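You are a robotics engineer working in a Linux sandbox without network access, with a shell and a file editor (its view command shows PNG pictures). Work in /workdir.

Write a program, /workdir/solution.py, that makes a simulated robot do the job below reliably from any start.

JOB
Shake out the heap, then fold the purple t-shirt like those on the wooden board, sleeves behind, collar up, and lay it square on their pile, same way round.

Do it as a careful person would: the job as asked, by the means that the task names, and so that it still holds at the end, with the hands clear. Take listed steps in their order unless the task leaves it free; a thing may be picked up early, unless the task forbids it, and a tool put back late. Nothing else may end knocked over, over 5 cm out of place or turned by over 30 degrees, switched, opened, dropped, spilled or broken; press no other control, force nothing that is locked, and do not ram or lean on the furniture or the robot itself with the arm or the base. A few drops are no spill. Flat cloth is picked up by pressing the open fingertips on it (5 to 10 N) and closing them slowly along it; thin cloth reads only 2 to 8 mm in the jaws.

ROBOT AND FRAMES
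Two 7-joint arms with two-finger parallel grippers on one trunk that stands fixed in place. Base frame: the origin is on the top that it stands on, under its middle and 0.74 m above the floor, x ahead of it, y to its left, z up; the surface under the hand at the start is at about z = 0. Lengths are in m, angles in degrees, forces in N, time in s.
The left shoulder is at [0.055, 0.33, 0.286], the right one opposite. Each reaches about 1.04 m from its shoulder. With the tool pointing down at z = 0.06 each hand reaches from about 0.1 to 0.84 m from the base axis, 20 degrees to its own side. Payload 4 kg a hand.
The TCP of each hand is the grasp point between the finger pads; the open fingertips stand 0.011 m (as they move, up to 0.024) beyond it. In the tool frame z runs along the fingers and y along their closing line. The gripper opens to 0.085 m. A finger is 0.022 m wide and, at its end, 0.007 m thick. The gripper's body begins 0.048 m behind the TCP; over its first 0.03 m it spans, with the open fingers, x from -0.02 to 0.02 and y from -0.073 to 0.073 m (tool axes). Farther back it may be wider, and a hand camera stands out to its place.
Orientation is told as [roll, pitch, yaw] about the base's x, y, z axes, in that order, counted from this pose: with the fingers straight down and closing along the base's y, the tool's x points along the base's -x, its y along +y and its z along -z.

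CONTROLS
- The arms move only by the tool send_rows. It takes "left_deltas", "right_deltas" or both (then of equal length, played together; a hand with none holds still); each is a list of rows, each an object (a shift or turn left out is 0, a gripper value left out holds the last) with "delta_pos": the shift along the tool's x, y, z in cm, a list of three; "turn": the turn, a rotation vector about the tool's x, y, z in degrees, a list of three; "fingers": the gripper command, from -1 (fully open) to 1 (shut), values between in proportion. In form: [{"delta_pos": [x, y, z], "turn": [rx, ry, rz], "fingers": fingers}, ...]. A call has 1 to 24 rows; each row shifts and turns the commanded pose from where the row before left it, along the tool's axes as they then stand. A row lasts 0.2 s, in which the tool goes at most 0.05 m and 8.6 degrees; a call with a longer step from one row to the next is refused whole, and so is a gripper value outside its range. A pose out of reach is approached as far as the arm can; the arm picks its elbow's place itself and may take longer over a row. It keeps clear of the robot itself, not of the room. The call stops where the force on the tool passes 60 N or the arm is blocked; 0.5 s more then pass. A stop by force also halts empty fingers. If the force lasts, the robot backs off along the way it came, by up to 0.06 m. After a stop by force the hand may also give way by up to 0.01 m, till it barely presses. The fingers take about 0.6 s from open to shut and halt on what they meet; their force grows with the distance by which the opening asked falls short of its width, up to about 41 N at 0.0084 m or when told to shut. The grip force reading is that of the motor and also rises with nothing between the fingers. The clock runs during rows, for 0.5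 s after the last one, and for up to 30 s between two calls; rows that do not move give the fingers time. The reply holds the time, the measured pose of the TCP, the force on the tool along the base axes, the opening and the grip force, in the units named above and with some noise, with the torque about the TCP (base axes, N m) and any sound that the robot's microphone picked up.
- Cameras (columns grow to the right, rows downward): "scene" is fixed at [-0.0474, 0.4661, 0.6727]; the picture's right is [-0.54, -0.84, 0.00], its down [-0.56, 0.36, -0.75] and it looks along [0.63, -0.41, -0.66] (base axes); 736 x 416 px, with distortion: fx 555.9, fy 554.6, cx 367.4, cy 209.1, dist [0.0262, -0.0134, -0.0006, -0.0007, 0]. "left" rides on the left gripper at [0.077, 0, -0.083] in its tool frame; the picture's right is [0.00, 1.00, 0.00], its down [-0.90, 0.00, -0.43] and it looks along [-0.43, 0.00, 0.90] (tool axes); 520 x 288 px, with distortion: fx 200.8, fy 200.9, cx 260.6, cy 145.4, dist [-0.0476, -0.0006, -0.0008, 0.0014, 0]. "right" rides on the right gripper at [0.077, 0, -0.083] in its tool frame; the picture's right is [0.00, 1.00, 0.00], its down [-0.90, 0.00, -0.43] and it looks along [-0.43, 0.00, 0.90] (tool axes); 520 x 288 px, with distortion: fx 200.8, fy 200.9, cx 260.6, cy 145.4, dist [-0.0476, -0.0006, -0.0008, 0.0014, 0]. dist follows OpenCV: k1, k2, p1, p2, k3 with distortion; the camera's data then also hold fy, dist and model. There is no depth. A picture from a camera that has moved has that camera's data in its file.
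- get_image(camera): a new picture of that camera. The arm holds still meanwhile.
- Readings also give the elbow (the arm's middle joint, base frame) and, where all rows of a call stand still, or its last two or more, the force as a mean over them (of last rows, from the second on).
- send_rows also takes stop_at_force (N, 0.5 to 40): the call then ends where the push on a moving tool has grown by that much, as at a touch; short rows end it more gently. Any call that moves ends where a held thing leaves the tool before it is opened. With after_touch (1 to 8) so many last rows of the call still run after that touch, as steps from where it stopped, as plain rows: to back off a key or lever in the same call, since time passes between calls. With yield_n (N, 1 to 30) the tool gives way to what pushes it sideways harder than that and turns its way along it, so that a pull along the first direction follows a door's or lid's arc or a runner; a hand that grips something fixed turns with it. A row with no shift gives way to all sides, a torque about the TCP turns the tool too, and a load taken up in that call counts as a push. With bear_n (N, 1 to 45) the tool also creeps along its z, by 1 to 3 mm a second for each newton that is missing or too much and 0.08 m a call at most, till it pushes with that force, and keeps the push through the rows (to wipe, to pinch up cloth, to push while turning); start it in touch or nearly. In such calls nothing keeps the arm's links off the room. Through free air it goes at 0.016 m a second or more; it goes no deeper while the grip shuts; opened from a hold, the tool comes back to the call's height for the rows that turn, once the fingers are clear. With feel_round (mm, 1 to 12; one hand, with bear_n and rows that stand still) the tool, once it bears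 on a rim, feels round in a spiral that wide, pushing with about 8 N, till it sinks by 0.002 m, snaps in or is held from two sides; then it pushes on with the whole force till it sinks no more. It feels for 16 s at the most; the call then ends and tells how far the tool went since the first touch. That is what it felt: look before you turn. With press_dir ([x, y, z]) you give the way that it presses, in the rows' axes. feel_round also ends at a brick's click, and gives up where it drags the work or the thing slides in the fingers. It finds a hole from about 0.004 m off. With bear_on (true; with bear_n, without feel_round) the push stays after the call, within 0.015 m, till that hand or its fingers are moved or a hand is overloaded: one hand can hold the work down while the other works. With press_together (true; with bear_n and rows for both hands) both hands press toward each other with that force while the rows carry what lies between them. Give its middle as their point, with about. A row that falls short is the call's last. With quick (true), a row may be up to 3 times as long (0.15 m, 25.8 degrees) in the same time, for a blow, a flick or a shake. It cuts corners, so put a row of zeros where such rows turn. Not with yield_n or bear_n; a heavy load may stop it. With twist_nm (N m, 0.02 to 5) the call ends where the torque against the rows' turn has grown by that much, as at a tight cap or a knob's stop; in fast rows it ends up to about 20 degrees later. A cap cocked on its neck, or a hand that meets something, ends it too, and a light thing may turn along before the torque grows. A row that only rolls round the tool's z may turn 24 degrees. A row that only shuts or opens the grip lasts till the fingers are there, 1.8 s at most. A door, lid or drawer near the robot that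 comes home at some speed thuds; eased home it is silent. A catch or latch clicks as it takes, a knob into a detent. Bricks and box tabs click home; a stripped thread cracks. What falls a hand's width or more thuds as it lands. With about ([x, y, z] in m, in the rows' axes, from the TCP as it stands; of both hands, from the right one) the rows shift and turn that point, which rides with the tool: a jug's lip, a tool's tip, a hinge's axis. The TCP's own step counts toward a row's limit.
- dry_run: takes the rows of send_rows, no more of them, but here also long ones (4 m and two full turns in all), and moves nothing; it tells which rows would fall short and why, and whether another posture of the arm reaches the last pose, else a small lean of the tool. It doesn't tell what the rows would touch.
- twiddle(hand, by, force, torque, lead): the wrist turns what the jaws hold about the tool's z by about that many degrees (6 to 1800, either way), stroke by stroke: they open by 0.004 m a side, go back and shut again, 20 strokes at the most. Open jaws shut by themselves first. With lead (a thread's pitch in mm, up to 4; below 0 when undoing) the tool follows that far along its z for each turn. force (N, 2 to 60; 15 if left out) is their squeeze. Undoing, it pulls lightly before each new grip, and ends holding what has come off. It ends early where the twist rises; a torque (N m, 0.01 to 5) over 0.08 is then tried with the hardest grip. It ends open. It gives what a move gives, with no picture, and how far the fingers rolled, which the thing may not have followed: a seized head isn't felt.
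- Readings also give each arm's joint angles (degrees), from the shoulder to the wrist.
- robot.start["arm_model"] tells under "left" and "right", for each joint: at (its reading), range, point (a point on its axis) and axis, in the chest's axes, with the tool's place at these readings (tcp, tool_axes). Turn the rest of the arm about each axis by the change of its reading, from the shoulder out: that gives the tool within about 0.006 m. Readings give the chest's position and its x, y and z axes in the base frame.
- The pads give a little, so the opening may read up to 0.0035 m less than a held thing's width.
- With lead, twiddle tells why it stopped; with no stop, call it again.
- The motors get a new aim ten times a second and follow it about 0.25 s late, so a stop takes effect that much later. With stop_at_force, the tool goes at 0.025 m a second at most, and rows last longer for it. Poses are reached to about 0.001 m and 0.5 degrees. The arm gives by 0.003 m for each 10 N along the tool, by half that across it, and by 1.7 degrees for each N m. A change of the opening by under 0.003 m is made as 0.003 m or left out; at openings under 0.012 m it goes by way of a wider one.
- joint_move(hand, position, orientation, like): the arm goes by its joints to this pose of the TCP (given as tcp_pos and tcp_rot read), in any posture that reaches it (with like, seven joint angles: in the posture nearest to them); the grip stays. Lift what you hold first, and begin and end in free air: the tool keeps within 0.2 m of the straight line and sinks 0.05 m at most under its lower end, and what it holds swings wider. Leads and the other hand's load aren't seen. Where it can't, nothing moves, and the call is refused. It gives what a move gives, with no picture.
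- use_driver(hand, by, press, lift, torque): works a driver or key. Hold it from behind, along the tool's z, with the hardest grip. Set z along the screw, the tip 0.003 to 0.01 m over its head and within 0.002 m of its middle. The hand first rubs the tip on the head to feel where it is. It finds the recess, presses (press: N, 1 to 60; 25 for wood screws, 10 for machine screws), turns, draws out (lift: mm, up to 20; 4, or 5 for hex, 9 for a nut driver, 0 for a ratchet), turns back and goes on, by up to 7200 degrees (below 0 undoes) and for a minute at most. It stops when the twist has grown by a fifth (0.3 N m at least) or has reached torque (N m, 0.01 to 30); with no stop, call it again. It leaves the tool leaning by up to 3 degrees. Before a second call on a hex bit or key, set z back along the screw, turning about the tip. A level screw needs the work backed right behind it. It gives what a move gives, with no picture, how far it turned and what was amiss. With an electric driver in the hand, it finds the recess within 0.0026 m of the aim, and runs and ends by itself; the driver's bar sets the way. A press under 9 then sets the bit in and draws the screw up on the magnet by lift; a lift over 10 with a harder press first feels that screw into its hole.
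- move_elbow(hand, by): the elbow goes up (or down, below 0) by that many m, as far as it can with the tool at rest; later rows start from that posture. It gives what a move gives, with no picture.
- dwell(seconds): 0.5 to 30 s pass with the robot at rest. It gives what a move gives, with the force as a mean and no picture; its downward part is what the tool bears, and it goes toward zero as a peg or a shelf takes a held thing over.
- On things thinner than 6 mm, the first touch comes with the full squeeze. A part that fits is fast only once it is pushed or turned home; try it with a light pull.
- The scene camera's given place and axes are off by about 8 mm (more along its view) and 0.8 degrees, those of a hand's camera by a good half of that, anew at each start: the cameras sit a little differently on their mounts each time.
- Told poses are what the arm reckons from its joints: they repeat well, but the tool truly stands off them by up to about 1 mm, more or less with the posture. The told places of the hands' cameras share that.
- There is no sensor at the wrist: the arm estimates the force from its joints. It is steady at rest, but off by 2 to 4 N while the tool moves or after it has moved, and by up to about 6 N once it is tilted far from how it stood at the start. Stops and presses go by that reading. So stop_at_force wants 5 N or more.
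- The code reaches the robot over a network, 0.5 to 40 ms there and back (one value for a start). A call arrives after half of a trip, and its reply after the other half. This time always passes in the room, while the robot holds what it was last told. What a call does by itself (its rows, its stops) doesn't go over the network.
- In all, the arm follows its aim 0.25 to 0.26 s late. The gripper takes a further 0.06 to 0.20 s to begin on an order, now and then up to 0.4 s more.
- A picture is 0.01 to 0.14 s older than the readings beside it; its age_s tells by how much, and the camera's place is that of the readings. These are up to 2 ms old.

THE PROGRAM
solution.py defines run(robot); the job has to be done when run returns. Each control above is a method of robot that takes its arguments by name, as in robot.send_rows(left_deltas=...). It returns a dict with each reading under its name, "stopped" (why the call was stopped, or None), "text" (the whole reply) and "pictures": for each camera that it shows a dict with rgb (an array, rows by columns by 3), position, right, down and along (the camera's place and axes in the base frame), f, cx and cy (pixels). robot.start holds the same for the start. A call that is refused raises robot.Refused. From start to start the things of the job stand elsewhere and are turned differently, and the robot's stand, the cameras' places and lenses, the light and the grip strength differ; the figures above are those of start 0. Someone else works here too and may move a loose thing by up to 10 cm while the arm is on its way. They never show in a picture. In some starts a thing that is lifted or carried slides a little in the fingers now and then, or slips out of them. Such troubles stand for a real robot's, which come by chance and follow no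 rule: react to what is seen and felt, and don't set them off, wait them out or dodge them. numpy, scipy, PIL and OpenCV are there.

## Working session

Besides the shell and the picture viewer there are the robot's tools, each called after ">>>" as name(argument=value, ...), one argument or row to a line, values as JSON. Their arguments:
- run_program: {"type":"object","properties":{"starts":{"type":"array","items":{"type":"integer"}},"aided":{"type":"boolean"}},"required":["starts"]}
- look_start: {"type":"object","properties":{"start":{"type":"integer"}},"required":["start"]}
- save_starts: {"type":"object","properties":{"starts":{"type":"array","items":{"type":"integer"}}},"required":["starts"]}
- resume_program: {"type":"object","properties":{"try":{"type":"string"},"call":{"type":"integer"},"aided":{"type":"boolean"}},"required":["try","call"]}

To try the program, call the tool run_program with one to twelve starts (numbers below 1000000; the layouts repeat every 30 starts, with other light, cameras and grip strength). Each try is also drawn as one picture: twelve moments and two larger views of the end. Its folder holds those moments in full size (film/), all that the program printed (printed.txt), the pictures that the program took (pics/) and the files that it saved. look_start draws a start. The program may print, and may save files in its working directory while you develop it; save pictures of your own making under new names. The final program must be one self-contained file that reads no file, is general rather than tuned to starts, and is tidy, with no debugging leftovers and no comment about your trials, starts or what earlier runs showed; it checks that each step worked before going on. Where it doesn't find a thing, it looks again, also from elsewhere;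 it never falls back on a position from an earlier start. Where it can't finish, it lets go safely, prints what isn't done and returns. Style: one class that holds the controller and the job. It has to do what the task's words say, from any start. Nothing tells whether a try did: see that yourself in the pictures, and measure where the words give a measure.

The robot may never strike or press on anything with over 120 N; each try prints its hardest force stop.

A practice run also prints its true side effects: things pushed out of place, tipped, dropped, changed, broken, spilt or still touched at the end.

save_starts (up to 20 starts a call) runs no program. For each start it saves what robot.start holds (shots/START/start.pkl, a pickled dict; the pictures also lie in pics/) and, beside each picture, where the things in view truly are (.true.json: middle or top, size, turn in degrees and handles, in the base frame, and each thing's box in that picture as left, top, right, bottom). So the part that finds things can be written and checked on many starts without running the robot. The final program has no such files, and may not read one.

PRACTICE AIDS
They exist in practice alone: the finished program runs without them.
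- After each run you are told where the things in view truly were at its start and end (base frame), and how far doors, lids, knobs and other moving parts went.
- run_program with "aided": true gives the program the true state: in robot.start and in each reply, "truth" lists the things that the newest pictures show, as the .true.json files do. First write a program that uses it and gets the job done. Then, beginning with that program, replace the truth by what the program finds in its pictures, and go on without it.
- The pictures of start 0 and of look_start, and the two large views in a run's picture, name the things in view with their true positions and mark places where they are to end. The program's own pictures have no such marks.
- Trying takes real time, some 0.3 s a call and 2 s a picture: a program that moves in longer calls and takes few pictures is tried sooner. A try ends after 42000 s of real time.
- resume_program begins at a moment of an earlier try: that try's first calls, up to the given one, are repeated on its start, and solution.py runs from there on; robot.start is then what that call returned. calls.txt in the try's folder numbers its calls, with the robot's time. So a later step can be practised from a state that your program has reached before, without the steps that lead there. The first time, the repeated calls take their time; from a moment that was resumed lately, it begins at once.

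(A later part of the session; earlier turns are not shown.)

```bash
cd /workdir && cat src/40_job.py && cat dev/j.py dev/e15.py dev/e16.py dev/b.sh dev/sum.sh dev/pl.py
```

```text
    # ---------------------------------------------------------------- handling

    def lane(self, x, z):
        """A place on the line along the left wall on which the shirt is folded."""
        return np.array([x, min(self.walls[1] - 0.285, 0.31), z])

    @staticmethod
    def holding(p, line, shift=0.02, slack=60.0, lean=0.0, lean_to=45.0):
        """The goal of a hand that holds cloth whose plane has the azimuth line."""
        return Goal(np.array(p, float), down(line, lean, lean_to), shift, slack, slack, slack, p[2])

    def spread(self, ahead, span, z, shift=0.012):
        """The goals of both hands as they hold the shirt across the corner, as wide as there is room."""
        far, middle = (at(self.walls - 0.08, 0) @ toward(a) for a in (45, 135))
        ahead = min(ahead, far - 0.13)
        lefts = np.clip(np.clip(0.8 * middle, -0.05, 0.04) + np.array([span, -span]) / 2,
                        middle - far + ahead, middle + far - ahead)
        return {hand: self.holding(ahead * toward(45) + left * toward(135) + z * UP, 135, shift, 45,
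                                   np.interp(z, [0.3, 0.7], [0, 50])) for hand, left in zip(HANDS, lefts)}

    def along_lane(self, span, path):
        """The stages that take an edge, held across the lane, through places (x, z, tolerance)."""
        return [{hand: self.holding(self.lane(x, z) + side * span / 2 * Y, 90, shift, 30 + 30 * z, 70 * z, 0)
                 for hand, side in zip(HANDS, (1, -1))} for x, z, shift in path]

    def look(self, views, **options):
        """The shape in the pictures of hands, each taken from a place with the picture's top toward
        an azimuth, and so that the fingers leave free what lies below."""
        goals = {hand: self.keep(hand) for hand in self.holders}
        for hand, (place, top) in views.items():
            pose = looking(place, place - UP - 0.15 * toward(top), toward(top))
            goals[hand] = Goal(*pose, 0.025, 20, 10, 7, 0.0, True)
        self.go(goals, openings=dict.fromkeys(views, FULL_OPENING))
        return self.shape([self.picture(hand) for hand in views], **options)

    def survey(self, views=WHOLE_VIEW, z=0.003):
        """The shirt in the corner, as seen from above."""
        shape = self.look(views, z=z)
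        if shape is None:
            raise Setback("the shirt is not on the table in the corner")
        return shape

    def take(self, spots, then, shape=None, opening=0.05, spin=10.0):
        """Pinch the cloth at spots (for each hand a place and the azimuth of the pinched ridge), with
        the route planned on through the stages that follow. Spots on a shape get a second, close look."""
        waiting = {hand: self.keep(hand) for hand in self.holders}
        stages = [{**waiting, **{hand: Goal(p + rise * UP, down(ridge), 0.001, spin, 1, 15 + spin, 0.0, free)
                                 for hand, (p, ridge) in spots.items()}}
                  for rise, free in ((0.09, True), (0.03, False))]
        self.plan(stages + then, tuple(spots))
        places = {hand: p for hand, (p, _) in spots.items()}
        if shape:
            self.play(1, openings=dict.fromkeys(spots, FULL_OPENING))
            places = {hand: self.seen_close(hand, p, shape) for hand, p in places.items()}
        self.play(1 if shape else 2, openings=dict.fromkeys(spots, opening))
        self.pinch(places, opening)
        if not all(self.holds(hand, 2 * THINNEST) for hand in spots):
            self.draw_back(spots)
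            raise Miss("a pinch caught no cloth")
        self.holders |= set(spots)

    @staticmethod
    def insist(step, *arguments):
        """Do a step; where it misses, it looks and tries again."""
        for _ in range(2):
            try:
                return step(*arguments)
            except Miss as miss:
                print("Trying again:", miss)
        return step(*arguments)

    @staticmethod
    def by_side(spots):
        """Two spots dealt out to the hands."""
        return dict(zip(HANDS, sorted(spots, key=lambda spot: spot[0] @ toward(-60))))

    # ---------------------------------------------------------------- shaking out

    def hang_by_tip(self):
        """Lift the shirt by a tip, shake it, and draw it so that its lowest end trails on the table."""
        lift = [self.holding((0.2, 0.26, 0.4), 105, 0.05, 90),
                self.holding((0.15, 0.26, 0.855), 105, 0.012, 60, 80, 105),
                self.holding((0.13, 0.34, 0.885), 105, 0.012, 60, 80, 105)]
        drag = [self.holding(p, 105, 0.015, 60, lean, 100) for p, lean in (
            ((0.05, 0.33, 0.81), 75), ((0.2, 0.28, 0.73), 65), ((0.33, 0.21, 0.65), 60),
            ((0.41, 0.16, 0.58), 55))]
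        stages = [{"right": goal} for goal in lift + drag]
        if self.holders:
            self.plan([{"right": self.keep("right")._replace(free=True)}] + stages)
            self.play(1)
        else:
            middle = np.clip(self.survey().cells.mean(0)[:2], 0.04, self.walls - 0.15)
            shape = self.survey({"right": (at(middle, 0.55), 80)})
            tip, way = self.find_tip(shape, self.sleeve_side)
            stages[0]["right"] = lift[0]._replace(R=down(azimuth(way)))
            self.take({"right": (at(tip - 0.015 * way, 0), azimuth(way))}, stages, shape, 0.06)
        self.play(2)
        self.shake(3)
        self.play(speed=0.22, ease=0.4)

    def spread_by_end(self, way, height, lay):
        """Take the trailing end with the left hand, shake the shirt out between both hands and lay it."""
        shape = self.survey(END_VIEW)
        tip, way = self.find_tip(shape, way)
        if np.linalg.norm(tip - self.aim["right"][0]) < 0.44:
            raise Setback("no far end of the shirt trails on the table")
        lift = [self.spread(0.26, 0.54, 0.4, 0.04), self.spread(0.25, 0.59, height + 0.015),
                self.spread(0.175, 0.59, height - 0.015)]
        self.take({"left": (at(tip - 0.014 * way, 0), azimuth(way))}, lift + lay, shape, spin=20)
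        self.play(2)
        self.shake(2)
        self.play(speed=0.22, ease=0.4)
        self.let_go(["left"])

    def shake_out(self):
        """From a heap to the shirt laid down by both sleeves, its hem in the open.

        Hung by a sleeve, the far corner of the hem is lowest; hung by these two, the other sleeve.
        """
        side = min(self.walls[1] - 0.08, 0.5)
        by_corner = [self.spread(0.15, 0.6, 0.58)] + [
            {"left": self.holding((x, side, z), line, 0.02, 60, 30, line - 90),
             "right": self.holding((right_x, side - span, right_z), line, 0.03, 60, 30, line - 90)}
            for x, z, right_x, span, right_z, line in ((0.08, 0.5, 0.38, 0.42, 0.52, 125),
                                                       (0.25, 0.37, 0.41, 0.45, 0.44, 110),
                                                       (self.walls[0] - 0.12, 0.16, 0.42, 0.42, 0.36, 95))]
        by_sleeves = [self.spread(*stage) for stage in (
            (0.19, 0.58, 0.55), (0.28, 0.58, 0.44), (0.37, 0.55, 0.33), (0.46, 0.45, 0.21), (0.52, 0.4, 0.1))]
        for _ in range(2):
            self.insist(self.hang_by_tip)
            self.insist(self.spread_by_end, toward(155), 0.64, by_corner)
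            self.insist(self.spread_by_end, toward(190), 0.66, by_sleeves)
            if self.find_hem(self.survey(HEM_VIEW)):
                self.sleeve_side = toward(-20)
                return self.let_go(["right"])
        self.sleeve_side = toward(110)
        raise Setback("the hem does not lie open")

    # ---------------------------------------------------------------- folding

    def fold_hem_up(self):
        """Hang the shirt by its hem, lay it face down and turn the lower part back over it."""
        shape = self.survey(HEM_VIEW)
        corners = self.find_hem(shape)
        if corners is None:
            raise Miss("the hem does not lie open")
        spots = self.by_side([(at(p - 0.02 * way, 0), azimuth(way) + 90) for p, way in corners])
        span = np.linalg.norm(spots["left"][0] - spots["right"][0])
        fold, flap = self.walls[0] - 0.1, TUCKED_LENGTH
        lay = self.along_lane(span, [
            (0.23, 0.745, 0.015), (0.16, 0.715, 0.015), (fold - 0.28, 0.62, 0.015),
            (fold - 0.2, 0.51, 0.01), (fold + 0.035, flap, 0.002),
            (fold - 0.03, flap - 0.012, 0.002), (fold - 0.22, 0.09, 0.003), (fold - flap + 0.005, 0.04, 0.003)])
        self.take(spots, [self.spread(0.26, 0.9 * span, 0.4, 0.04)] + lay, shape, spin=20)
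        self.sleeve_side = toward(-110)
        self.play(2)
        self.shake(2)
        self.play(3, speed=0.2, ease=0.4)
        self.play(speed=0.16, ease=0.4)
        self.draw_back(HANDS)

    def turn_face_up(self):
        """Hang the half-folded shirt by its fold and lay it with its front on top."""
        shape, wall = self.survey(z=0.008), self.walls[0]
        middle, inward, width = self.find_end(shape, self.lane(wall - 0.15, 0), -X)
        if not 0.42 < width < 0.51 or inward @ X > -0.95:
            raise Setback("the half fold does not lie straight")
        span, end = width - 0.056, max(wall - 0.44, 0.085)
        spots = self.by_side([(middle + 0.012 * inward + side * span / 2 * left_of(inward), azimuth(inward) + 90)
                              for side in (1, -1)])
        self.take(spots, self.along_lane(span + 0.003, [
            (wall - 0.17, 0.2, 0.01), (wall - 0.21, 0.45, 0.008), (wall - 0.17, 0.47, 0.008),
            (wall - 0.035, 0.43, 0.005),
            (wall - 0.035, 0.375, 0.003), (wall - 0.075, 0.335, 0.003), (wall - 0.085, 0.28, 0.003),
            (end + 0.06, 0.06, 0.003), (end, 0.02, 0.003)]), shape, 0.04, 5)
        self.sleeve_side = toward(-60)
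        self.play(2)
        self.shake(2)
        self.play(speed=0.17, ease=0.4)
        self.draw_back(HANDS, -0.006 * X)

    def look_behind(self, middle, colour, z):
        """A shape on the pile's side of the table, as the right hand sees it from above a place."""
        return self.look({"right": (at(middle + 0.02 * X, 0.56), 200)}, colour=colour, z=z, area=PILE_SIDE)

    def find_pile(self):
        """The top shirt of the pile, looked at till all of its outline is in sight."""
        middle = np.array([-0.04, self.walls[1] - 0.96, 0])
        for step in (-0.1 * Y, 0.15 * X, -0.2 * X, 0.2 * Y):
            shape = self.look_behind(middle, pink, PILE_TOP)
            if shape is None:
                middle = middle + step
                continue
            pile = self.measure_packet(shape)
            if shape.plain.mean() > 0.95 and pile.width > 0.25 and pile.length > 0.32:
                return pile
            middle = pile.middle + 0.3 * step
        raise Setback("the pile is not in plain sight")

    def measure_half(self, leeway):
        """The packet that the half-folded shirt will give, if that will be neat."""
        shape = self.survey(z=0.005)
        end, inward, width = self.find_end(shape, self.lane(self.walls[0] - 0.35, 0), X)
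        chest = self.find_print(shape, inward)
        if chest is None:
            self.sleeve_side = toward(60)
            raise Setback("the shirt's front is not on top")
        up = unit(inward + chest[1])
        aside = (chest[0] - end) @ left_of(up)
        length = ((shape.line - end) @ up).max()
        faults = [(length - FOLDED_LENGTH) / 0.014, (azimuth(chest[1]) - azimuth(inward)) / 4,
                  aside / 0.02, (width - 0.47) / 0.03]
        if np.abs(faults).max() > leeway:
            raise Setback("the half fold is not neat")
        return Packet(end + aside * left_of(up) + length / 2 * up, up, length, FOLDED_WIDTH)

    def carry(self, start, span, end, up):
        """The stages that take a lifted ridge from start, over the mast, and lay it down along up at end.

        The arms stand on both sides of the mast, so the right hand has to pass over its top. The lay
        goes across the pile and back, which folds the second side under.
        """
        def ridge(middle, line, shift, slack, leans):
            return {hand: Goal(middle + side * span / 2 * toward(line), down(line, lean, line + 90),
                               shift, slack, slack, slack, min(0.5, middle[2]), False, beyond)
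                    for hand, side, lean, beyond in zip(HANDS, (-1, 1), leans, (0.025, 0.11))}

        line, across = azimuth(up), left_of(up)
        above = end - 0.08 * across - 0.03 * up + 0.53 * UP
        over = [(start + (0, -0.07, 0.25), 0, 0.01, 25, (0, 0)), (start + (0, -0.09, 0.55), 0, 0.03, 60, (-20, 20)),
                ((0.1, 0.14, 0.66), 30, 0.05, 120, (-45, 60)), ((-0.1, 0.07, 0.86), 45, 0.04, 120, (-75, 85)),
                ((-0.21, -0.01, 0.96), 53, 0.03, 120, (-95, 95)), ((-0.29, -0.09, 0.98), 50, 0.02, 120, (-100, 100)),
                ((-0.36, -0.17, 0.94), 46, 0.02, 120, (-100, 100)), ((-0.35, -0.26, 0.85), 42, 0.03, 120, (-95, 95)),
                ((above + (-0.35, -0.28, 0.82)) / 2, 20 + line / 2, 0.05, 120, (-75, 60)),
                (above, line + 8, 0.035, 80, (-60, 0))]
        lay = [(end + back * across + z * UP, line, shift, slack, (-slack, 0)) for back, z, shift, slack in (
            (-0.075, 0.485, 0.008, 60), (-0.18, 0.38, 0.003, 55), (-0.295, 0.27, 0.002, 55),
            (-0.17, 0.19, 0.002, 45), (-0.06, 0.1, 0.002, 30), (0, 0.02, 0.0015, 20))]
        return [ridge(*stage) for stage in over + lay]

    def fold_onto_pile(self, pile, leeway):
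        """Lift the shirt along one side's fold line, so that this side hangs behind, and lay it."""
        packet, stations = self.measure_half(leeway), np.array([0.025, TUCKED_LENGTH - 0.025])
        ends = (packet.middle + packet.width / 2 * left_of(packet.up)
                + (stations - packet.length / 2)[:, None] * packet.up)
        end = (pile.middle + (packet.width / 2 - 0.029) * left_of(pile.up)
               + (stations.mean() - packet.length / 2) * pile.up)
        self.take({hand: (p, azimuth(packet.up)) for hand, p in zip(HANDS, ends)},
                  self.carry(ends.mean(0), np.ptp(stations) - 0.002, end, pile.up), spin=5)
        self.play(2, speed=0.18, ease=0.4)
        self.play(8, speed=0.18, spin=40, ease=0.6)
        self.play(3, speed=0.15, ease=0.4)
        self.play(speed=0.15, ease=0.4)
        self.draw_back(HANDS, 0.02 * left_of(pile.up))
        self.go({"left": Goal(np.array([-0.35, 0, 0.45]), down(0), 0.05, 90, 40, 40, 0.0, True)})

    def inspect(self, pile, leeway):
        shape = self.look_behind(pile.middle, purple, PILE_TOP + 0.008)

    def put_down(self):
        """Lay what a hand still holds in the corner, and let go."""
        held = [hand for hand in HANDS if self.holds(hand)][-1:]
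        self.holders = set(held)
        self.let_go([hand for hand in HANDS if hand not in held])
        for hand in held:
            self.go({hand: self.holding((0.18, 0.2, 0.45), 135, 0.05, 90)._replace(free=True)},
                    {hand: self.holding((0.33, 0.25, 0.12), 135, 0.03, 60)})
            self.let_go(held)

    def work(self):
        for attempt in range(ROUNDS):
            leeway = 1 + attempt / 5
            try:
                self.shake_out()
                self.insist(self.fold_hem_up)
                self.insist(self.turn_face_up)
                pile = self.find_pile()
                self.insist(self.fold_onto_pile, pile, leeway)
                self.inspect(pile, leeway)
                return print("The shirt lies folded on the pile.")
            except Setback as setback:
                print("Starting over:", setback)
                self.put_down()
        print("Not done: the shirt does not lie neatly folded on the pile.")
class Job(Dev):
    def snap(s):
        if not FAKE: s.robot.get_image(camera='scene')
    def shake(s,*a,**k):
        super().shake(*a,**k); s.snap()
    def take(s,spots,*a,**k):
        print('TAKE',{h:(p.round(3).tolist(),round(r)) for h,(p,r) in spots.items()}); super().take(spots,*a,**k)
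    def seen_close(s,h,p,sh):
        r=super().seen_close(h,p,sh); print('CLOSE',h,(r-p)[:2]); return r
    def plan(s,*a,**k):
        super().plan(*a,**k)
        if _os.environ.get('V'):
            for i in np.cumsum(s.route[2])-1: print('     ',s.route[0][i].round().astype(int))
    def play(s,*a,**k):
        super().play(*a,**k)
        if not FAKE and s.holders:
            if s.aim['left'][0][1]<-.1: s.picture('left'); s.picture('right')
            elif k.get('ease'): s.snap()
    def find_end(s,*a):
        r=super().find_end(*a); print('END',r[0],round(azimuth(r[1]),1),round(r[2],3)); s.end=r; return r
    def find_print(s,sh,up):
        r=super().find_print(sh,up)
        if r:
            m,u,w=s.end; b=unit(u+r[1]); print('HALF skew %.1f aside %.3f print %.3f L %.3f W %.3f'%(azimuth(r[1])-azimuth(u),(r[0]-m)@left_of(b),(r[0]-m)@b,((sh.line-m)@b).max(),w))
        return r
    def find_pile(s):
        print('STEP pile'); r=super().find_pile(); print('PILE',r.middle,azimuth(r.up),r.length,r.width); return r
    def hang_by_tip(s): print('STEP tip'); return super().hang_by_tip()
    def spread_by_end(s,w,*a): print('STEP diag' if w[1]>0 else 'STEP ab'); return super().spread_by_end(w,*a)
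    def fold_hem_up(s): print('STEP hem'); return super().fold_hem_up()
    def turn_face_up(s): print('STEP turn'); return super().turn_face_up()
    def fold_onto_pile(s,*a): print('STEP carry'); return super().fold_onto_pile(*a)
    def inspect(s,*a): print('STEP look'); return super().inspect(*a)
    def put_down(s,*a): print('STEP down'); return super().put_down(*a)
if FAKE:
    class Job(Job):
        def holds(s,h,l=0): return True
        def picture(s,h,reply=None): return super().picture(h,reply) if reply else None
        def shape(s,*a,**k): return Shape((s.to_table@s.robot.truth[0]['centre'])[None],None,np.ones(3),None)
        def seen_close(s,h,p,sh): return p
        def find_tip(s,sh,way=None):
            if way is None: return s.to_table@s.robot.truth[0]['own_corners'][2],toward(-10)
            return (V(.2,.31,0),toward(165)) if way[1]>0 else (V(.19,min(s.walls[1]-.27,.33),0),toward(175))
        def find_hem(s,sh):
            s.hems=getattr(s,'hems',0)+1
            if s.hems<=int(_os.environ.get('NOHEM',0)): return None
            return [(at(g.p,0),toward(225-45*k)) for k,g in zip((1,-1),s.spread(.2,.46,0).values())]
        def find_end(s,sh,m,i): return s.lane(s.walls[0]-.1,0),i,.47
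        def measure_half(s,l): s.survey(); return Packet(s.lane(max(s.walls[0]-.44,.085)+.18,0),X,.36,FOLDED_WIDTH)
        def inspect(s,pile,l): print('STEP look'); s.look_behind(pile.middle,purple,0)
        def measure_packet(s,sh):
            L=layout(s.robot); pc,pa=pile_of(L) if L in _PILES else (V(-.05,s.walls[1]-.96,.047),0)
            return Packet(pc,toward(pa),.35,.28)


ROUNDS=1
def exp(robot):
    c=Job(robot); f=c.measure_half; c.measure_half=lambda l:f(2.5); c.work()
ROUNDS=2
class Job(Job):
    drift=0*X
    def pinch(s,places,opening):
        if not s.drift.any(): return super().pinch(places,opening)
        widths=opening*np.array([1,1,1,1,1,.75,.5,.25,0,0,0]); rises=np.r_[.018,.01,np.zeros(9)]; poses={}
        for hand,place in places.items():
            R=s.aim[hand][1]; R=frame(np.cross(R[:,0],at(R[:,1],0)),np.cross(at(R[:,1],0),R[:,2])); lowest=place+(.001+.009*abs(R[2,0]))*UP
            poses[hand]=[(lowest+rise*UP+R[:,2]*tip_setback(w)+s.drift*(opening-w)/2,R@turn(.7*(i%2)*UP)) for i,(rise,w) in enumerate(zip(rises,np.r_[opening,widths[:-1]]))]
        s.send(poses,{h:widths for h in places})
    def back(s,v):
        print('STEP back',v); shape,wall=s.survey(z=.008),s.walls[0]; m,i,w=s.find_end(shape,s.lane(wall-.15,0),-X)
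        depth,inset,opening,rot={'A':(.012,.028,.05,90),'B':(.012,.028,.04,90),'C':(.014,.04,.04,0),'D':(.016,.016,.05,45),'E':(.003,.028,.05,90)}[v]
        span=w-2*inset; fold=wall-.1
        spots=s.by_side([(m+depth*i+k*span/2*left_of(i),azimuth(i)+k*rot) for k in (1,-1)])
        s.drift=i*(v=='E')
        try: s.take(spots,s.along_lane(span+.003,[(wall-.17,.2,.01),(wall-.21,.45,.008),(wall-.17,.47,.008),(.13,.46,.01),(.1,.38,.01),(.15,.3,.005),(fold-.05,.06,.003),(fold,.02,.003)]),shape,opening,5)
        finally: s.drift=0*X
        s.play(2); s.shake(1); s.robot.dwell(seconds=1); s.snap(); s.play(speed=.22,ease=.2); s.draw_back(HANDS,.006*X)
    def turn_face_up(s):
        if s.walls[0]>.52 and not getattr(s,'done',0):
            s.done=1; k=layout(s.robot)%5
            for v in ('ABCDE'*2)[k:k+5]:
                try: s.back(v)
                except Miss as e: print('Trying miss',e)
        super().turn_face_up()
    def hang_by_tip(s):
        if getattr(s,'done',0): raise KeyError('enough')
        super().hang_by_tip()
def exp(robot):
    c=Job(robot); f=c.measure_half; c.measure_half=lambda l:f(2.5); c.work()
#!/bin/bash
# b.sh            -> final solution ; b.sh dev/eN.py -> dev build
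cd /workdir
if [ $# -eq 0 ]; then cat src/*.py > solution.py; else cat src/[0-8]*.py dev/dbg.py "$@" > solution.py; fi
python3 -c "import ast;ast.parse(open('solution.py').read())"
#!/bin/bash
r=$1; shift; cd /workdir
for s in "$@"; do echo "s$s $(grep -E '^(STEP|Start|Trying|HALF|FINAL|Not|The|Trace)' runs/${r}_start$s/log.txt | sed 's/STEP /|/; s/Trying again:/?/; s/Starting over:/!/; s/; the commanded.*//; s/Not done.*/NOTDONE/; s/The shirt lies.*/DONE/; s/  */ /g' | tr '\n' ' ')"; done
# pl.py RUN START... : list picture files with their step, e.g. used as $(python3 dev/pl.py 019 0 -s hem -c left -n 0)
import sys,glob,re,argparse
a=argparse.ArgumentParser(); a.add_argument('run'); a.add_argument('starts',nargs='+'); a.add_argument('-p',nargs='*',default=[])
a=a.parse_args()
for s in a.starts:
    d=f'runs/{a.run}_start{s}'; files=[f for f in sorted(glob.glob(d+'/pics/*.png')) if '/000_' not in f]; step=''; rows=[]
    for l in open(d+'/log.txt'):
        if l.startswith('STEP'): step=l.split()[1]
        m=re.match(r'#\d+ pic (\w+)',l)
        if m and files: rows.append((step,m[1],files.pop(0)))
    if not a.p: print(s,' '.join(f"{st}:{f.split('/')[-1][:-4]}" for st,c,f in rows))
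    for p in a.p:
        st,c,n=p.split(':'); r=[f for x,y,f in rows if x==st and y.startswith(c)]
        try: print(r[int(n)])
        except IndexError: pass
```

```bash
cd /workdir && cat dev/dbg.py dev/see.py dev/f.sh; ls runs | tail -30; dev/sum.sh 021 0 1 2 3 5 8 9 10 13 14 15 16 2>/dev/null; nproc
```

```text
# ---- dev harness
FAKE=bool(__import__('os').environ.get('FAKE'))
import time as _time, json as _json, pickle as _pickle
np.set_printoptions(precision=3,suppress=True,linewidth=200)
_ARM={'arm_model': {'left': {'at': [-94.68, -24.51, -62.26, 112.91, -21.89, 79.83, -141.24], 'range': [[-175.0, 175.0], [-126.0, 126.0], [-175.0, 175.0], [2.0, 145.0], [-175.0, 175.0], [-117.0, 117.0], [-175.0, 175.0]], 'point': [[0.06, 0.33, -0.1283], [0.0546, 0.3296, 0.0], [0.0554, 0.2421, 0.1915], [0.0659, 0.1502, 0.3806], [0.2293, 0.2738, 0.3415], [0.3107, 0.339, 0.3228], [0.3108, 0.3389, 0.1553]], 'axis': [[0.0, 0.0, -1.0], [-0.9967, -0.0816, 0.0], [0.0338, -0.4134, 0.9099], [-0.5297, 0.7646, 0.3671], [0.7675, 0.6163, -0.1763], [-0.6261, 0.7798, 0.0002], [0.0001, 0.0003, -1.0]], 'slides': [False, False, False, False, False, False, False], 'tcp': [0.3108, 0.3389, 0.0133], 'tool_axes': [[-1.0, -0.0001, -0.0001], [-0.0001, 1.0, 0.0003], [0.0001, 0.0003, -1.0]]}, 'right': {'at': [51.75, 26.92, 0.88, 74.52, -0.41, 78.53, 129.1], 'range': [[-175.0, 175.0], [-126.0, 126.0], [-175.0, 175.0], [2.0, 145.0], [-175.0, 175.0], [-117.0, 117.0], [-175.0, 175.0]], 'point': [[0.06, -0.33, -0.1283], [0.0642, -0.3333, 0.0], [0.1282, -0.2625, 0.1876], [0.1822, -0.1837, 0.3752], [0.3061, -0.0211, 0.3338], [0.3715, 0.0595, 0.3127], [0.3714, 0.0597, 0.1453]], 'axis': [[0.0, 0.0, 1.0], [-0.7853, 0.6191, 0.0], [-0.2803, -0.3556, -0.8916], [-0.7768, 0.6297, -0.0069], [-0.6183, -0.7605, 0.1984], [-0.7759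, 0.6308, 0.0001], [-0.0002, -0.0004, 1.0]], 'slides': [False, False, False, False, False, False, False], 'tcp': [0.3714, 0.0598, 0.0032], 'tool_axes': [[-1.0, 0.0003, -0.0002], [0.0003, 1.0, 0.0004], [0.0002, 0.0004, -1.0]]}}, 'chest axes': [[1.0, -0.0002, 0.0], [0.0002, 1.0, 0.0], [0.0, 0.0, 1.0]], 'chest position': [0.0, -0.0, 0.286]}
class Rob:
    def __init__(s,r,n0=0):
        s.r=r; s.Refused=r.Refused; s.start=dict(r.start); s.n=n0; s.t0=_time.time(); s.job=None; s.truth=r.start.get('truth'); s.quiet=False
        if 'arm_model' not in s.start or s.start['time_s']>0: s.start.update(_ARM)
    def __getattr__(s,name):
        def f(**kw):
            L=getattr(s.r,name)(**kw); s.n+=1; j=s.job; T=j.to_table if j else np.eye(3)
            if name=='get_image':
                s.truth=L.get('truth') or s.truth; msg=''
                for t in L.get('truth') or []:
                    if 'own_corners' in t: msg=f"own {(np.array(t['own_corners'])@T.T).round(3).tolist()} neck {(T@t['neck']).round(3)} open {t['lies_open']}"
                print(f"#{s.n} pic {kw['camera']}",msg); return L
            hs=[h for h in HANDS if h+'_deltas' in kw or kw.get('hand')==h]
            ex=' '.join(l for l in L['text'].split('\n') if 'reach' in l or 'sound' in l or 'heard' in l)
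            if not s.quiet or ex or L['stopped']: print(f"#{s.n} t{L['time_s']} rt{_time.time()-s.t0:.0f} {name[:4]}",*[f"{h[0]}{T@L[h+'_tcp_pos']} q{np.round(L[h+'_joint angles']).astype(int).tolist()} Fz{L[h+'_wrist_force'][2]} w{L[h+'_grip_width']}" for h in hs],L['stopped'] or '',ex)
            return L
        return f
class Dev(ShirtFolder):
    def __init__(s,robot,walls=None,n0=0):
        s.fixed=walls; r=Rob(robot,n0); super().__init__(r); r.job=s
    def find_corner(s):
        if s.fixed is not None: return turn(45*UP),np.array(s.fixed)
        T,w=super().find_corner(); print('walls',w,azimuth(T[:,0])); return T,w
    def plan(s,*a,**k):
        t=_time.process_time(); s.tried=[]
        try: return super().plan(*a,**k)
        finally:
            b=min(s.tried,key=lambda r:(max(r[0],.6),r[1])); s.flaws=b[2]
            print('  plan flaw %.2f cost %.0f tries %d'%(b[0],b[1],len(s.tried)),f'in {_time.process_time()-t:.1f}s',why(s) if b[0]>.75 else '')
    def path_terms(s,Q,t):
        r=super().path_terms(Q,t); s.stash=r[1][0],r[0][0]; return r
    def sim(s,h,q,poses):
        q=q[None]
        for p,R in poses:
            for _ in range(2):
                tip,tool,_,J=s.forward(h,q); e=np.hstack([p-tip,np.radians(turn_of(R@tool.transpose(0,2,1)))])
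                q=q+np.degrees(np.linalg.pinv(J[0].T)@e[0])
        return q[0]
    def send(s,rows,*a,**k):
        pred={}
        for h,r in rows.items():
            kn=[s.aim[h]]+list(r); pred[h]=s.sim(h,s.joints(h),[(a_[0]+(b[0]-a_[0])*t,turn(turn_of(b[1]@a_[1].T)*t)@a_[1]) for a_,b in zip(kn,kn[1:]) for t in (.25,.5,.75,1)])
        ok=super().send(rows,*a,**k)
        for h in rows:
            d=s.joints(h)-pred[h]
            if np.abs(d).max()>3: print('  ctrl off',h,d.round())
        return ok
    def refine(s,Q,t,slip=12.):
        r=super().refine(Q,t,slip)
        if slip<12: print('  mended %.2f'%r[2])
        else: s.tried.append((r[2],r[1],s.stash))
        return r
    def true(s):
        t=[t for t in s.robot.truth if 'own_corners' in t][0]
        return np.array(t['own_corners'])@s.to_table.T,s.to_table@t['neck'],s.to_table@t['centre']
V=lambda *a:np.array(a,float)

import sys as _sys, traceback as _tb, os as _os
def run(robot):
    if not _os.environ.get('FAKE'): _sys.stdout=open('log.txt','w',buffering=1)
    try: exp(robot)
    except Exception as e:
        print(''.join(_tb.format_exception(e)[-4:])); _sys.__stdout__.write('ERR %r\n'%e)
_LAY={0.311:0,0.3567:1,0.2557:2,0.2924:3,0.2492:4,0.3289:5,0.4042:6,0.307:7,0.2041:8,0.2354:9,0.2643:10,0.2322:11,0.3621:12,0.2457:13,0.2537:14,0.2822:15,0.2154:16,0.2437:17,0.3123:18,0.2339:19}
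def layout(robot): return _LAY[min(_LAY,key=lambda k:abs(k-robot.start['left_tcp_pos'][0]))]
_PILES={0:(-.323,-.239,-115),1:(-.23,-.138,-120),2:(-.381,-.341,-141),5:(-.264,-.25,-141),6:(-.229,-.127,-124),7:(-.307,-.239,-128),8:(-.381,-.271,-125),9:(-.398,-.305,-144),10:(-.334,-.318,-122),17:(-.392,-.324,-134),3:(-.413,-.376,-136)}
def pile_of(L):
    x,y,a=_PILES[L]; return turn(45*UP)@V(x,y,.047),a+135.
def why(c):
    fl,fa=c.flaws; k=fl[2:].argmax()+2; n=(fa.shape[1]-70)//2
    names=['p']*3+['R']*6+['rwall']*19+['lwall']*19+['post']*19+['table']*18+['self']*10+['lim']*7+['nat']*2+['q6']+['floor']*19+['up']+['sing']*3+['q4']
    names=['L'+x for x in names]+['R'+x for x in names]+['arms']*19+['col']*30+['brush']*20+['span','slope','Ltwy','Ltwz','Rtwy','Rtwz']
    o=np.argsort(-np.abs(fa[k]))[:4]; return f'knot {k//3}/{len(fl)//3} '+' '.join(f'{names[i]}{i-names.index(names[i])}:{fa[k,i]:.1f}' for i in o)
# see.py png[+png]... : draw outline + features (calibrated, fused) -> pics/t.png
import sys,os; sys.path.insert(0,'/workdir/dev')
from top import *
import glob,pickle,types
src=''.join(open(f).read() for f in sorted(glob.glob('/workdir/src/[0-8]*.py'))); exec(src,g); globals().update(g)
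WALLS={0:(.495,.585),7:(.495,.585),11:(.495,.585),18:(.495,.585),1:(.495,.685),6:(.495,.685),12:(.495,.685),5:(.545,.635),10:(.545,.535),15:(.545,.535),14:(.545,.485)}
for k in (2,3,4,13): WALLS[k]=(.545,.435)
for k in (8,9,16,17,19): WALLS[k]=(.495,.485)
_J={}
def job(f):
    n=int([x for x in f.split('/') if 'start' in x or x.isdigit()][0].split('start')[-1]); d=os.path.dirname(f)
    if d not in _J:
        c=_J[d]=ShirtFolder.__new__(ShirtFolder); c.to_table=np.eye(3); pics={h:load(f'{d}/000_{h}.png',np.eye(3)) for h in HANDS}
        c.robot=types.SimpleNamespace(start={'pictures':pics}); c.reading={h+'_grip_width':.085 for h in HANDS}
        def pose(h):
            p=pics[h]; R=frame(p['along'],-p['down'])@frame(CAMERA_ALONG,CAMERA_UP).T; return p['position']-R@CAMERA_PLACE,R
        c.pose=pose; c.mount_errors={h:c.mount_error(h) for h in HANDS}; c.free={h:c.free_pixels(h) for h in HANDS}
        if n%30 in WALLS: c.walls=np.array(WALLS[n%30])
        else: c.walls=c.find_corner()[1]
        c.to_table=T
    return _J[d]
def pic(f,w=.085):
    c=job(f); h='left' if 'left' in f else 'right'; c.reading[h+'_grip_width']=w
    return c.picture(h,{'pictures':{h:load(f,np.eye(3))}})
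if __name__=='__main__':
    kw=dict(x=(-.15,.56),y=(-.2,.6),res=.002); kw.update(eval('dict(%s)'%os.environ.get('K',''))); n=int(os.environ.get('C',4)); ims=[]
    fs=sys.argv[1:]; k=int(os.environ.get('F',1)); w=float(os.environ.get('W',.085))
    for i in range(0,len(fs),k):
        f=fs[i]; c=job(f); ps=[pic(x,w) for x in fs[i:i+k]]; im=top(ps[0],**kw)
        s=c.shape(ps) if 'z' not in kw else c.shape(ps,purple,kw['z'],PILE_SIDE)
        px=lambda q:(int((q[0]-kw['x'][0])/kw['res']),int((kw['y'][1]-q[1])/kw['res']))
        txt=f.split('/')[-3][4:].replace('start','s')+' '+f.split('/')[-1][:-4]
        if s:
            for q,ok in zip(s.line[::3],s.plain[::3]): cv2.circle(im,px(q),0,(0,255,0) if ok else (255,0,0))
            for q,o in c.find_hem(s) or []: cv2.line(im,px(q),px(q+o*.03),(255,0,0),2)
            r=c.find_print(s,X)
            if r: cv2.line(im,px(r[0]-.15*r[1]),px(r[0]+.24*r[1]),(255,255,0)); txt+=' a%.1f'%azimuth(r[1])
        if '/000_' not in f and os.path.exists(os.path.dirname(f)+'/../log.txt'):
            files=[x for x in sorted(glob.glob(os.path.dirname(f)+'/*.png')) if '/000_' not in x]; ls=[l for l in open(os.path.dirname(f)+'/../log.txt') if ' pic ' in l]
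            l=ls[files.index(f)]
            if 'own' in l:
                for j,q in enumerate(eval(l[l.index('[['):l.index(']]')+2])): cv2.circle(im,px(q),3,(255,255,0) if j<2 else (0,255,255),-1 if q[2]<.03 else 1)
        cv2.putText(im,txt,(30,im.shape[0]-6),0,.45,(255,255,255)); ims.append(im)
    ims+=[ims[0]*0]*(-len(ims)%min(n,len(ims)))
    Image.fromarray(np.vstack([np.hstack(ims[i:i+n]) for i in range(0,len(ims),n)])).save('/workdir/pics/t.png')
#!/bin/bash
# f.sh L... : fake-run solution.py, summary (flaw/cost of each plan; cheap plans hidden)
export OMP_NUM_THREADS=1 OPENBLAS_NUM_THREADS=1; cd /workdir
one(){ echo "L$1 $(python3 dev/fake.py $1 2>&1 | awk '/^STEP/{printf " |%s",$2} /plan flaw/{if($5>45||$3>.5){printf " %s/%s",$3,$5; if($7>1)printf "x%s",$7; if(NF>9)printf " [%s %s %s]",$11,$12,$13}} /mended/{if($2>.8)printf " m%s",$2} /^(ERR|NOTE|Start|Trying|Trace)/{printf " %s",$0}' | cut -c1-420)"; }
export -f one; printf '%s\n' "$@" | xargs -P2 -I{} bash -c 'one {}'
019_start10
019_start2
019_start3
019_start5
019_start8
019_start9
020_start0
020_start1
020_start10
020_start14
020_start15
020_start2
020_start3
020_start4
020_start5
020_start6
020_start8
020_start9
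021_start0
021_start1
021_start10
021_start13
021_start14
021_start15
021_start2
021_start3
021_start4
021_start5
021_start6
021_start9
s0 |tip |diag |ab |hem |turn |pile |carry HALF skew 6.0 aside 0.008 print 0.134 L 0.371 W 0.448 |look DONE 
s1 |tip |diag |ab |tip |diag |ab |hem ? there is no room for a move |hem |turn |pile |carry HALF skew 2.2 aside 0.009 print 0.113 L 0.369 W 0.467 |look DONE 
s2 |tip |diag |ab |tip |diag |ab ! no far end of the shirt trails on the table |down |tip |diag ! the shirt is not on the table in the corner |down NOTDONE 
s3 |tip |diag |ab |hem ? the shirt is not where it was seen |hem |back D Trying miss a pinch caught no cloth |back E |back A |back B |back C |turn |pile |carry HALF skew 11.2 aside -0.008 print 0.154 L 0.405 W 0.453 ! the half fold is not neat |down 
s5 |tip |diag |ab |tip |diag |ab |hem |back A |back B |back C |back D Trying miss a pinch caught no cloth |back E |turn |pile |carry HALF skew -4.4 aside -0.022 print 0.166 L 0.421 W 0.481 ! the half fold is not neat |down 
s8 
s9 |tip |diag |ab |hem |turn |pile |carry HALF skew 1.9 aside -0.002 print 0.147 L 0.398 W 0.437 ! the half fold is not neat |down |tip |diag |ab ! no far end of the shirt trails on the table |down NOTDONE 
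s10 |tip |diag |ab |hem ? the hem does not lie open |hem ? the hem does not lie open |hem |back A |back B |back C |back D Trying miss there is no room for a move |back E |turn |pile |carry HALF skew -2.1 aside -0.023 print 0.164 L 0.408 W 0.454 ! the half fold is not neat |down 
s13 |tip |diag |ab |tip |diag |ab |hem ? a pinch caught no cloth |hem |back D Trying miss there is no room for a move |back E |back A |back B |back C |turn |pile |carry HALF skew -2.9 aside -0.037 print 0.166 L 0.383 W 0.453 |look DONE 
s14 |tip |diag |ab |tip |diag |ab ! the hem does not lie open |down |tip |diag ! the shirt is not on the table in the corner |down NOTDONE 
s15 |tip |diag |ab |tip |diag |ab |hem |back A |back B |back C |back D Trying miss there is no room for a move |back E |turn |pile |carry HALF skew -7.6 aside -0.008 print 0.183 L 0.432 W 0.463 ! the half fold is not neat |down 
s16 
2
```

```bash
cd /workdir && K="z=.055,x=(-.3,.25),y=(-.75,-.05),res=.0012" C=3 python3 dev/see.py $(python3 dev/pl.py 021 0 1 13 -p look:right:0); python3 dev/pl.py 021 1; grep -E "PILE|HALF" runs/021_start{0,1,13}/log.txt
```

```text
1 tip:002_left tip:003_right tip:006_right tip:008_right tip:015_scene tip:017_scene diag:019_left diag:021_left diag:028_scene diag:030_scene ab:033_left ab:036_left ab:042_scene ab:044_scene ab:048_left tip:053_scene tip:055_scene diag:057_left diag:060_left diag:066_scene diag:068_scene ab:071_left ab:074_left ab:080_scene ab:082_scene ab:085_left hem:089_left hem:092_left hem:094_left hem:095_right hem:101_scene hem:103_scene hem:105_scene turn:109_left turn:110_right turn:113_left turn:114_right turn:120_scene turn:123_scene pile:127_right carry:129_left carry:130_right carry:135_scene carry:140_left carry:141_right carry:143_left carry:144_right carry:146_left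 carry:147_right look:153_right
runs/021_start0/log.txt:PILE [-0.06  -0.391  0.047] 19.75 0.34921560776129734 0.2783720042037183
runs/021_start0/log.txt:HALF skew 6.0 aside 0.008 print 0.134 L 0.371 W 0.448
runs/021_start1/log.txt:PILE [-0.064 -0.266  0.047] 15.5 0.35100074926116126 0.2789020553365411
runs/021_start1/log.txt:HALF skew 2.2 aside 0.009 print 0.113 L 0.369 W 0.467
runs/021_start13/log.txt:PILE [-0.019 -0.541  0.047] -5.499999999999996 0.3528570467365471 0.28067017077496936
runs/021_start13/log.txt:HALF skew -2.9 aside -0.037 print 0.166 L 0.383 W 0.453
```

View /workdir/pics/t.png

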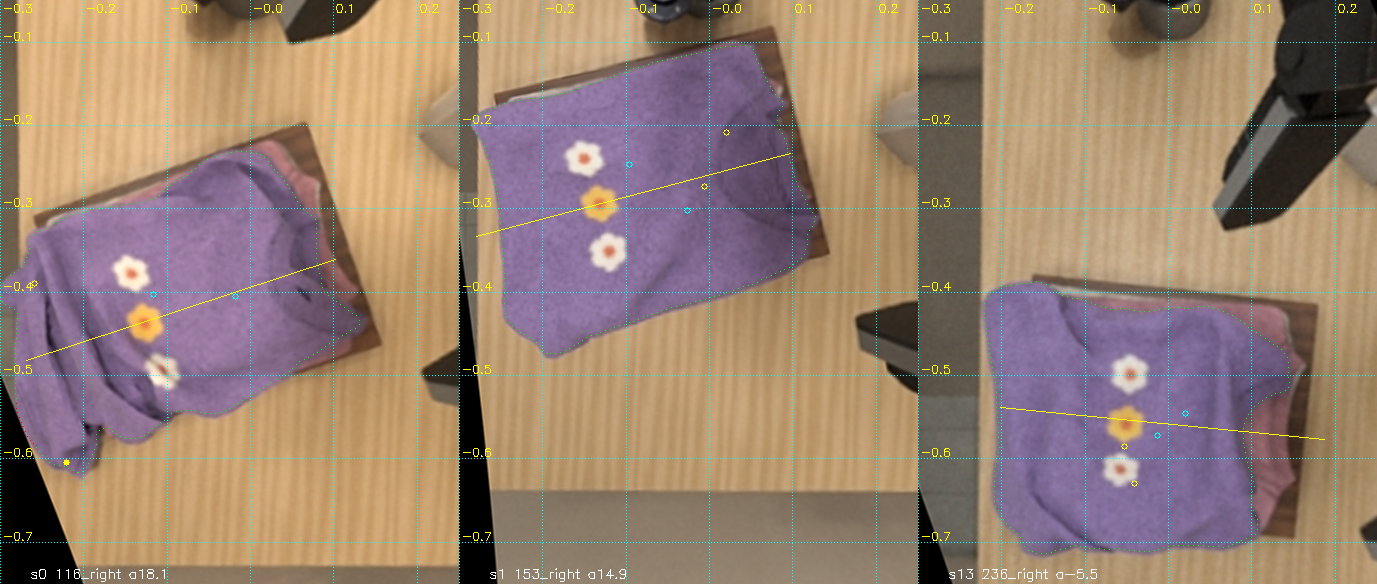

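```bash
cd /workdir && cat dev/flap.py; python3 dev/flap.py 021 0 1 3 5 9 10 13 15; python3 dev/flap.py 020 0 1 2 3 4 5 6 8 9 10 14 15 2>&1 | head -40
```

```text
# flap.py RUN S... : hem hang levels, flap lengths before the fold pinch and while hanging
import sys,re,numpy as np
num=lambda t:[float(x) for x in re.findall(r'-?\d+\.?\d*(?:e-?\d+)?',t)]
for s in sys.argv[2:]:
    step=''; out=[]; L=R=None; own=None
    for l in open(f'runs/{sys.argv[1]}_start{s}/log.txt'):
        if l.startswith('STEP'): step=l.split()[1]; hung=False; out.append('\n   '+' '.join(l.split()[1:]) if step in('hem','turn','back') else '')
        m=re.search(r' l\[(.*?)\].*?w([\d.]+) r\[(.*?)\].*?w([\d.]+)',l)
        if m: L,R=np.array(num(m[1])),np.array(num(m[3])); w=m[2],m[4]
        m=re.search(r'own (.*) neck \[(.*)\]',l)
        if m:
            own=np.array(num(m[1])).reshape(4,3); neck=np.array(num(m[2])); h=own[:2][np.argsort(-own[:2,1])]
            if step=='hem' and L[2]>.6 and not hung: hung=True; out.append('corner-tcp z %.3f %.3f neck below %.3f y%+.3f'%(h[0,2]-L[2],h[1,2]-R[2],(L[2]+R[2])/2-neck[2],neck[1]-(L[1]+R[1])/2))
            if step in('turn','back') and 'scene' in l and L[2]>.43 and float(w[0])<.02 and not hung: hung=True; out.append('| w %s %s hang flap %.3f %.3f neck %.3f y%+.3f'%(*w,L[2]-h[0,2]-.015,R[2]-h[1,2]-.015,(L[2]+R[2])/2-neck[2]-.015,neck[1]-(L[1]+R[1])/2))
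        if l.startswith('END') and step in('turn','back'):
            e=num(l); u=np.array([np.cos(np.radians(e[3])),np.sin(np.radians(e[3])),0]); out.append('flat flap %.3f %.3f neck %.3f W %.3f'%((h[0]-e[:3])@u,(h[1]-e[:3])@u,(neck-e[:3])@u,e[4]))
        if l.startswith(('HALF','Trying')) and step in ('turn','back','carry'): out.append('| '+l.strip())
    print('s'+s,' '.join(out))
s0    
   hem corner-tcp z -0.025 -0.015 neck below 0.626 y+0.049 
   turn flat flap 0.250 0.250 neck 0.227 W 0.473 | w 0.0025 0.0032 hang flap 0.311 0.250 neck 0.375 y+0.012   | HALF skew 6.0 aside 0.008 print 0.134 L 0.371 W 0.448 
s1       
   hem 
   hem corner-tcp z -0.029 -0.013 neck below 0.619 y+0.012 
   turn flat flap 0.263 0.244 neck 0.226 W 0.466 | w 0.0035 0.0019 hang flap 0.298 0.290 neck 0.362 y+0.026   | HALF skew 2.2 aside 0.009 print 0.113 L 0.369 W 0.467 
s3    
   hem 
   hem corner-tcp z -0.009 -0.013 neck below 0.642 y-0.029 
   back D flat flap 0.258 0.263 neck 0.243 W 0.456 | Trying miss a pinch caught no cloth 
   back E flat flap 0.251 0.264 neck 0.245 W 0.454 | w 0.0048 0.006 hang flap 0.259 0.262 neck 0.394 y-0.010 
   back A flat flap 0.268 0.251 neck 0.373 W 0.455 | w 0.006 0.0064 hang flap 0.252 0.223 neck 0.369 y-0.027 
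   back B flat flap 0.265 0.256 neck 0.389 W 0.455 | w 0.0044 0.006 hang flap 0.250 0.246 neck 0.380 y-0.008 
   back C flat flap 0.265 0.250 neck 0.383 W 0.450 | w 0.0044 0.006 hang flap 0.224 0.215 neck 0.358 y+0.028 
   turn flat flap 0.233 0.245 neck 0.368 W 0.431 | w 0.0039 0.0044 hang flap 0.218 0.231 neck 0.380 y+0.022   | HALF skew 11.2 aside -0.008 print 0.154 L 0.405 W 0.453 
s5       
   hem corner-tcp z -0.026 -0.012 neck below 0.637 y-0.029 
   back A flat flap 0.251 0.257 neck 0.225 W 0.488 | w 0.0053 0.0053 hang flap 0.261 0.281 neck 0.356 y-0.026 
   back B flat flap 0.277 0.296 neck 0.362 W 0.484 | w 0.004 0.004 hang flap 0.262 0.279 neck 0.350 y-0.031 
   back C flat flap 0.279 0.302 neck 0.366 W 0.493 | w 0.0028 0.0037 hang flap 0.232 0.258 neck 0.378 y-0.048 
   back D flat flap 0.233 0.270 neck 0.357 W 0.484 | Trying miss a pinch caught no cloth 
   back E flat flap 0.205 0.262 neck 0.349 W 0.505 | w 0.0031 0.0031 hang flap 0.193 0.242 neck 0.382 y-0.066 
   turn flat flap 0.230 0.270 neck 0.387 W 0.500 | w 0.0037 0.0043 hang flap 0.217 0.217 neck 0.381 y-0.065   | HALF skew -4.4 aside -0.022 print 0.166 L 0.421 W 0.481 
s9    
   hem corner-tcp z -0.023 -0.004 neck below 0.651 y+0.018 
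   turn flat flap 0.249 0.250 neck 0.185 W 0.471 | w 0.0025 0.0019 hang flap 0.293 0.244 neck 0.400 y+0.016   | HALF skew 1.9 aside -0.002 print 0.147 L 0.398 W 0.437     
s10    
   hem 
   hem 
   hem corner-tcp z -0.019 -0.017 neck below 0.639 y-0.007 
   back A flat flap 0.261 0.255 neck 0.247 W 0.477 | w 0.004 0.0044 hang flap 0.260 0.259 neck 0.371 y-0.022 
   back B flat flap 0.278 0.277 neck 0.381 W 0.478 | w 0.0053 0.0059 hang flap 0.251 0.262 neck 0.382 y-0.003 
   back C flat flap 0.274 0.274 neck 0.384 W 0.475 | w 0.0044 0.0024 hang flap 0.218 0.241 neck 0.381 y+0.057 
   back D flat flap 0.247 0.253 neck 0.346 W 0.443 | Trying miss there is no room for a move 
   back E flat flap 0.246 0.254 neck 0.346 W 0.444 | w 0.0044 0.0033 hang flap 0.226 0.241 neck 0.387 y+0.031 
   turn flat flap 0.266 0.245 neck 0.352 W 0.454 | w 0.004 0.0055 hang flap 0.239 0.230 neck 0.400 y+0.001   | HALF skew -2.1 aside -0.023 print 0.164 L 0.408 W 0.454 
s13       
   hem 
   hem corner-tcp z -0.019 -0.011 neck below 0.643 y-0.052 
   back D flat flap 0.253 0.260 neck 0.241 W 0.487 | Trying miss there is no room for a move 
   back E flat flap 0.253 0.261 neck 0.241 W 0.488 | w 0.0036 0.002 hang flap 0.259 0.301 neck 0.377 y-0.016 
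   back A flat flap 0.269 0.293 neck 0.356 W 0.466 | w 0.0039 0.0031 hang flap 0.249 0.257 neck 0.366 y-0.016 
   back B flat flap 0.264 0.279 neck 0.357 W 0.462 | w 0.0039 0.0036 hang flap 0.249 0.259 neck 0.379 y-0.001 
   back C flat flap 0.259 0.277 neck 0.358 W 0.457 | w 0.0039 0.0017 hang flap 0.209 0.257 neck 0.374 y+0.072 
   turn flat flap 0.212 0.262 neck 0.333 W 0.430 | w 0.0059 0.0039 hang flap 0.197 0.258 neck 0.374 y+0.045   | HALF skew -2.9 aside -0.037 print 0.166 L 0.383 W 0.453 
s15       
   hem corner-tcp z -0.019 -0.006 neck below 0.659 y-0.010 
   back A flat flap 0.264 0.256 neck 0.237 W 0.477 | w 0.004 0.004 hang flap 0.243 0.258 neck 0.387 y+0.008 
   back B flat flap 0.268 0.273 neck 0.381 W 0.473 | w 0.004 0.0036 hang flap 0.246 0.251 neck 0.385 y+0.003 
   back C flat flap 0.267 0.269 neck 0.394 W 0.475 | w 0.0032 0.004 hang flap 0.212 0.218 neck 0.392 y-0.037 
   back D flat flap 0.212 0.243 neck 0.390 W 0.454 | Trying miss there is no room for a move 
   back E flat flap 0.212 0.243 neck 0.390 W 0.455 | w 0.0036 0.0044 hang flap 0.194 0.220 neck 0.404 y-0.033 
   turn flat flap 0.218 0.237 neck 0.389 W 0.458 | w 0.0044 0.004 hang flap 0.196 0.212 neck 0.405 y-0.036   | HALF skew -7.6 aside -0.008 print 0.183 L 0.432 W 0.463 
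s0        
   hem corner-tcp z -0.032 -0.022 neck below 0.610 y+0.037 
   turn flat flap 0.308 0.274 neck 0.328 W 0.493 | Trying again: a pinch caught no cloth 
   turn flat flap 0.307 0.278 neck 0.331 W 0.480 
s1    
   hem 
s2    
   hem corner-tcp z -0.022 -0.013 neck below 0.635 y+0.019 
   turn flat flap 0.263 0.254 neck 0.239 W 0.483 | Trying again: a pinch caught no cloth 
   turn flat flap 0.267 0.259 neck 0.248 W 0.482 | w 0.0039 0.0015 hang flap 0.296 0.260 neck 0.367 y+0.005   | HALF skew -2.0 aside -0.010 print 0.125 L 0.376 W 0.471 
s3    
   hem corner-tcp z -0.019 -0.025 neck below 0.633 y+0.007 
   turn flat flap 0.261 0.257 neck 0.239 W 0.487 | Trying again: a pinch caught no cloth 
   turn flat flap 0.270 0.259 neck 0.247 W 0.484 | Trying again: a pinch caught no cloth 
   turn flat flap 0.281 0.263 neck 0.260 W 0.486 | w 0.0037 0.0023 hang flap 0.283 0.295 neck 0.373 y+0.014  
s4         
s5    
   hem 
s6  
s8       
   hem corner-tcp z -0.014 -0.028 neck below 0.626 y-0.006 
   turn flat flap 0.277 0.266 neck 0.231 W 0.482 | Trying again: a pinch caught no cloth 
   turn flat flap 0.280 0.264 neck 0.233 W 0.474 | Trying again: a pinch caught no cloth 
   turn flat flap 0.283 0.270 neck 0.240 W 0.475 
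s9    
   hem corner-tcp z -0.026 -0.001 neck below 0.602 y+0.020 
   turn flat flap 0.265 0.262 neck 0.262 W 0.469 | w 0.004 0.004 hang flap 0.334 0.293 neck 0.352 y+0.014   | HALF skew 4.0 aside -0.003 print 0.104 L 0.357 W 0.486 
s10    
   hem corner-tcp z -0.026 -0.018 neck below 0.615 y+0.019 
   turn flat flap 0.273 0.267 neck 0.274 W 0.490 | Trying again: a pinch caught no cloth 
   turn flat flap 0.281 0.266 neck 0.281 W 0.483 | Trying again: a pinch caught no cloth 
   turn flat flap 0.288 0.284 neck 0.295 W 0.489 
s14    
   hem corner-tcp z -0.013 -0.034 neck below 0.605 y-0.018 
   turn flat flap 0.267 0.259 neck 0.262 W 0.483 | w 0.002 0.002 hang flap 0.300 0.328 neck 0.358 y-0.021  
s15     
   hem corner-tcp z -0.010 -0.022 neck below 0.624 y-0.023 
   turn flat flap 0.257 0.245 neck 0.245 W 0.492 | w 0.0024 0.0028 hang flap 0.295 0.299 neck 0.363 y-0.003  
```

```bash
cd /workdir && F=2 C=4 K="x=(-.05,.56),y=(-.15,.65),res=.0018" python3 dev/see.py $(python3 dev/pl.py 021 0 1 9 -p turn:left:0 turn:right:0 carry:left:0 carry:right:0) $(python3 dev/pl.py 021 3 5 10 13 15 -p back:left:0 back:right:0)
```

```text
(no output)
```

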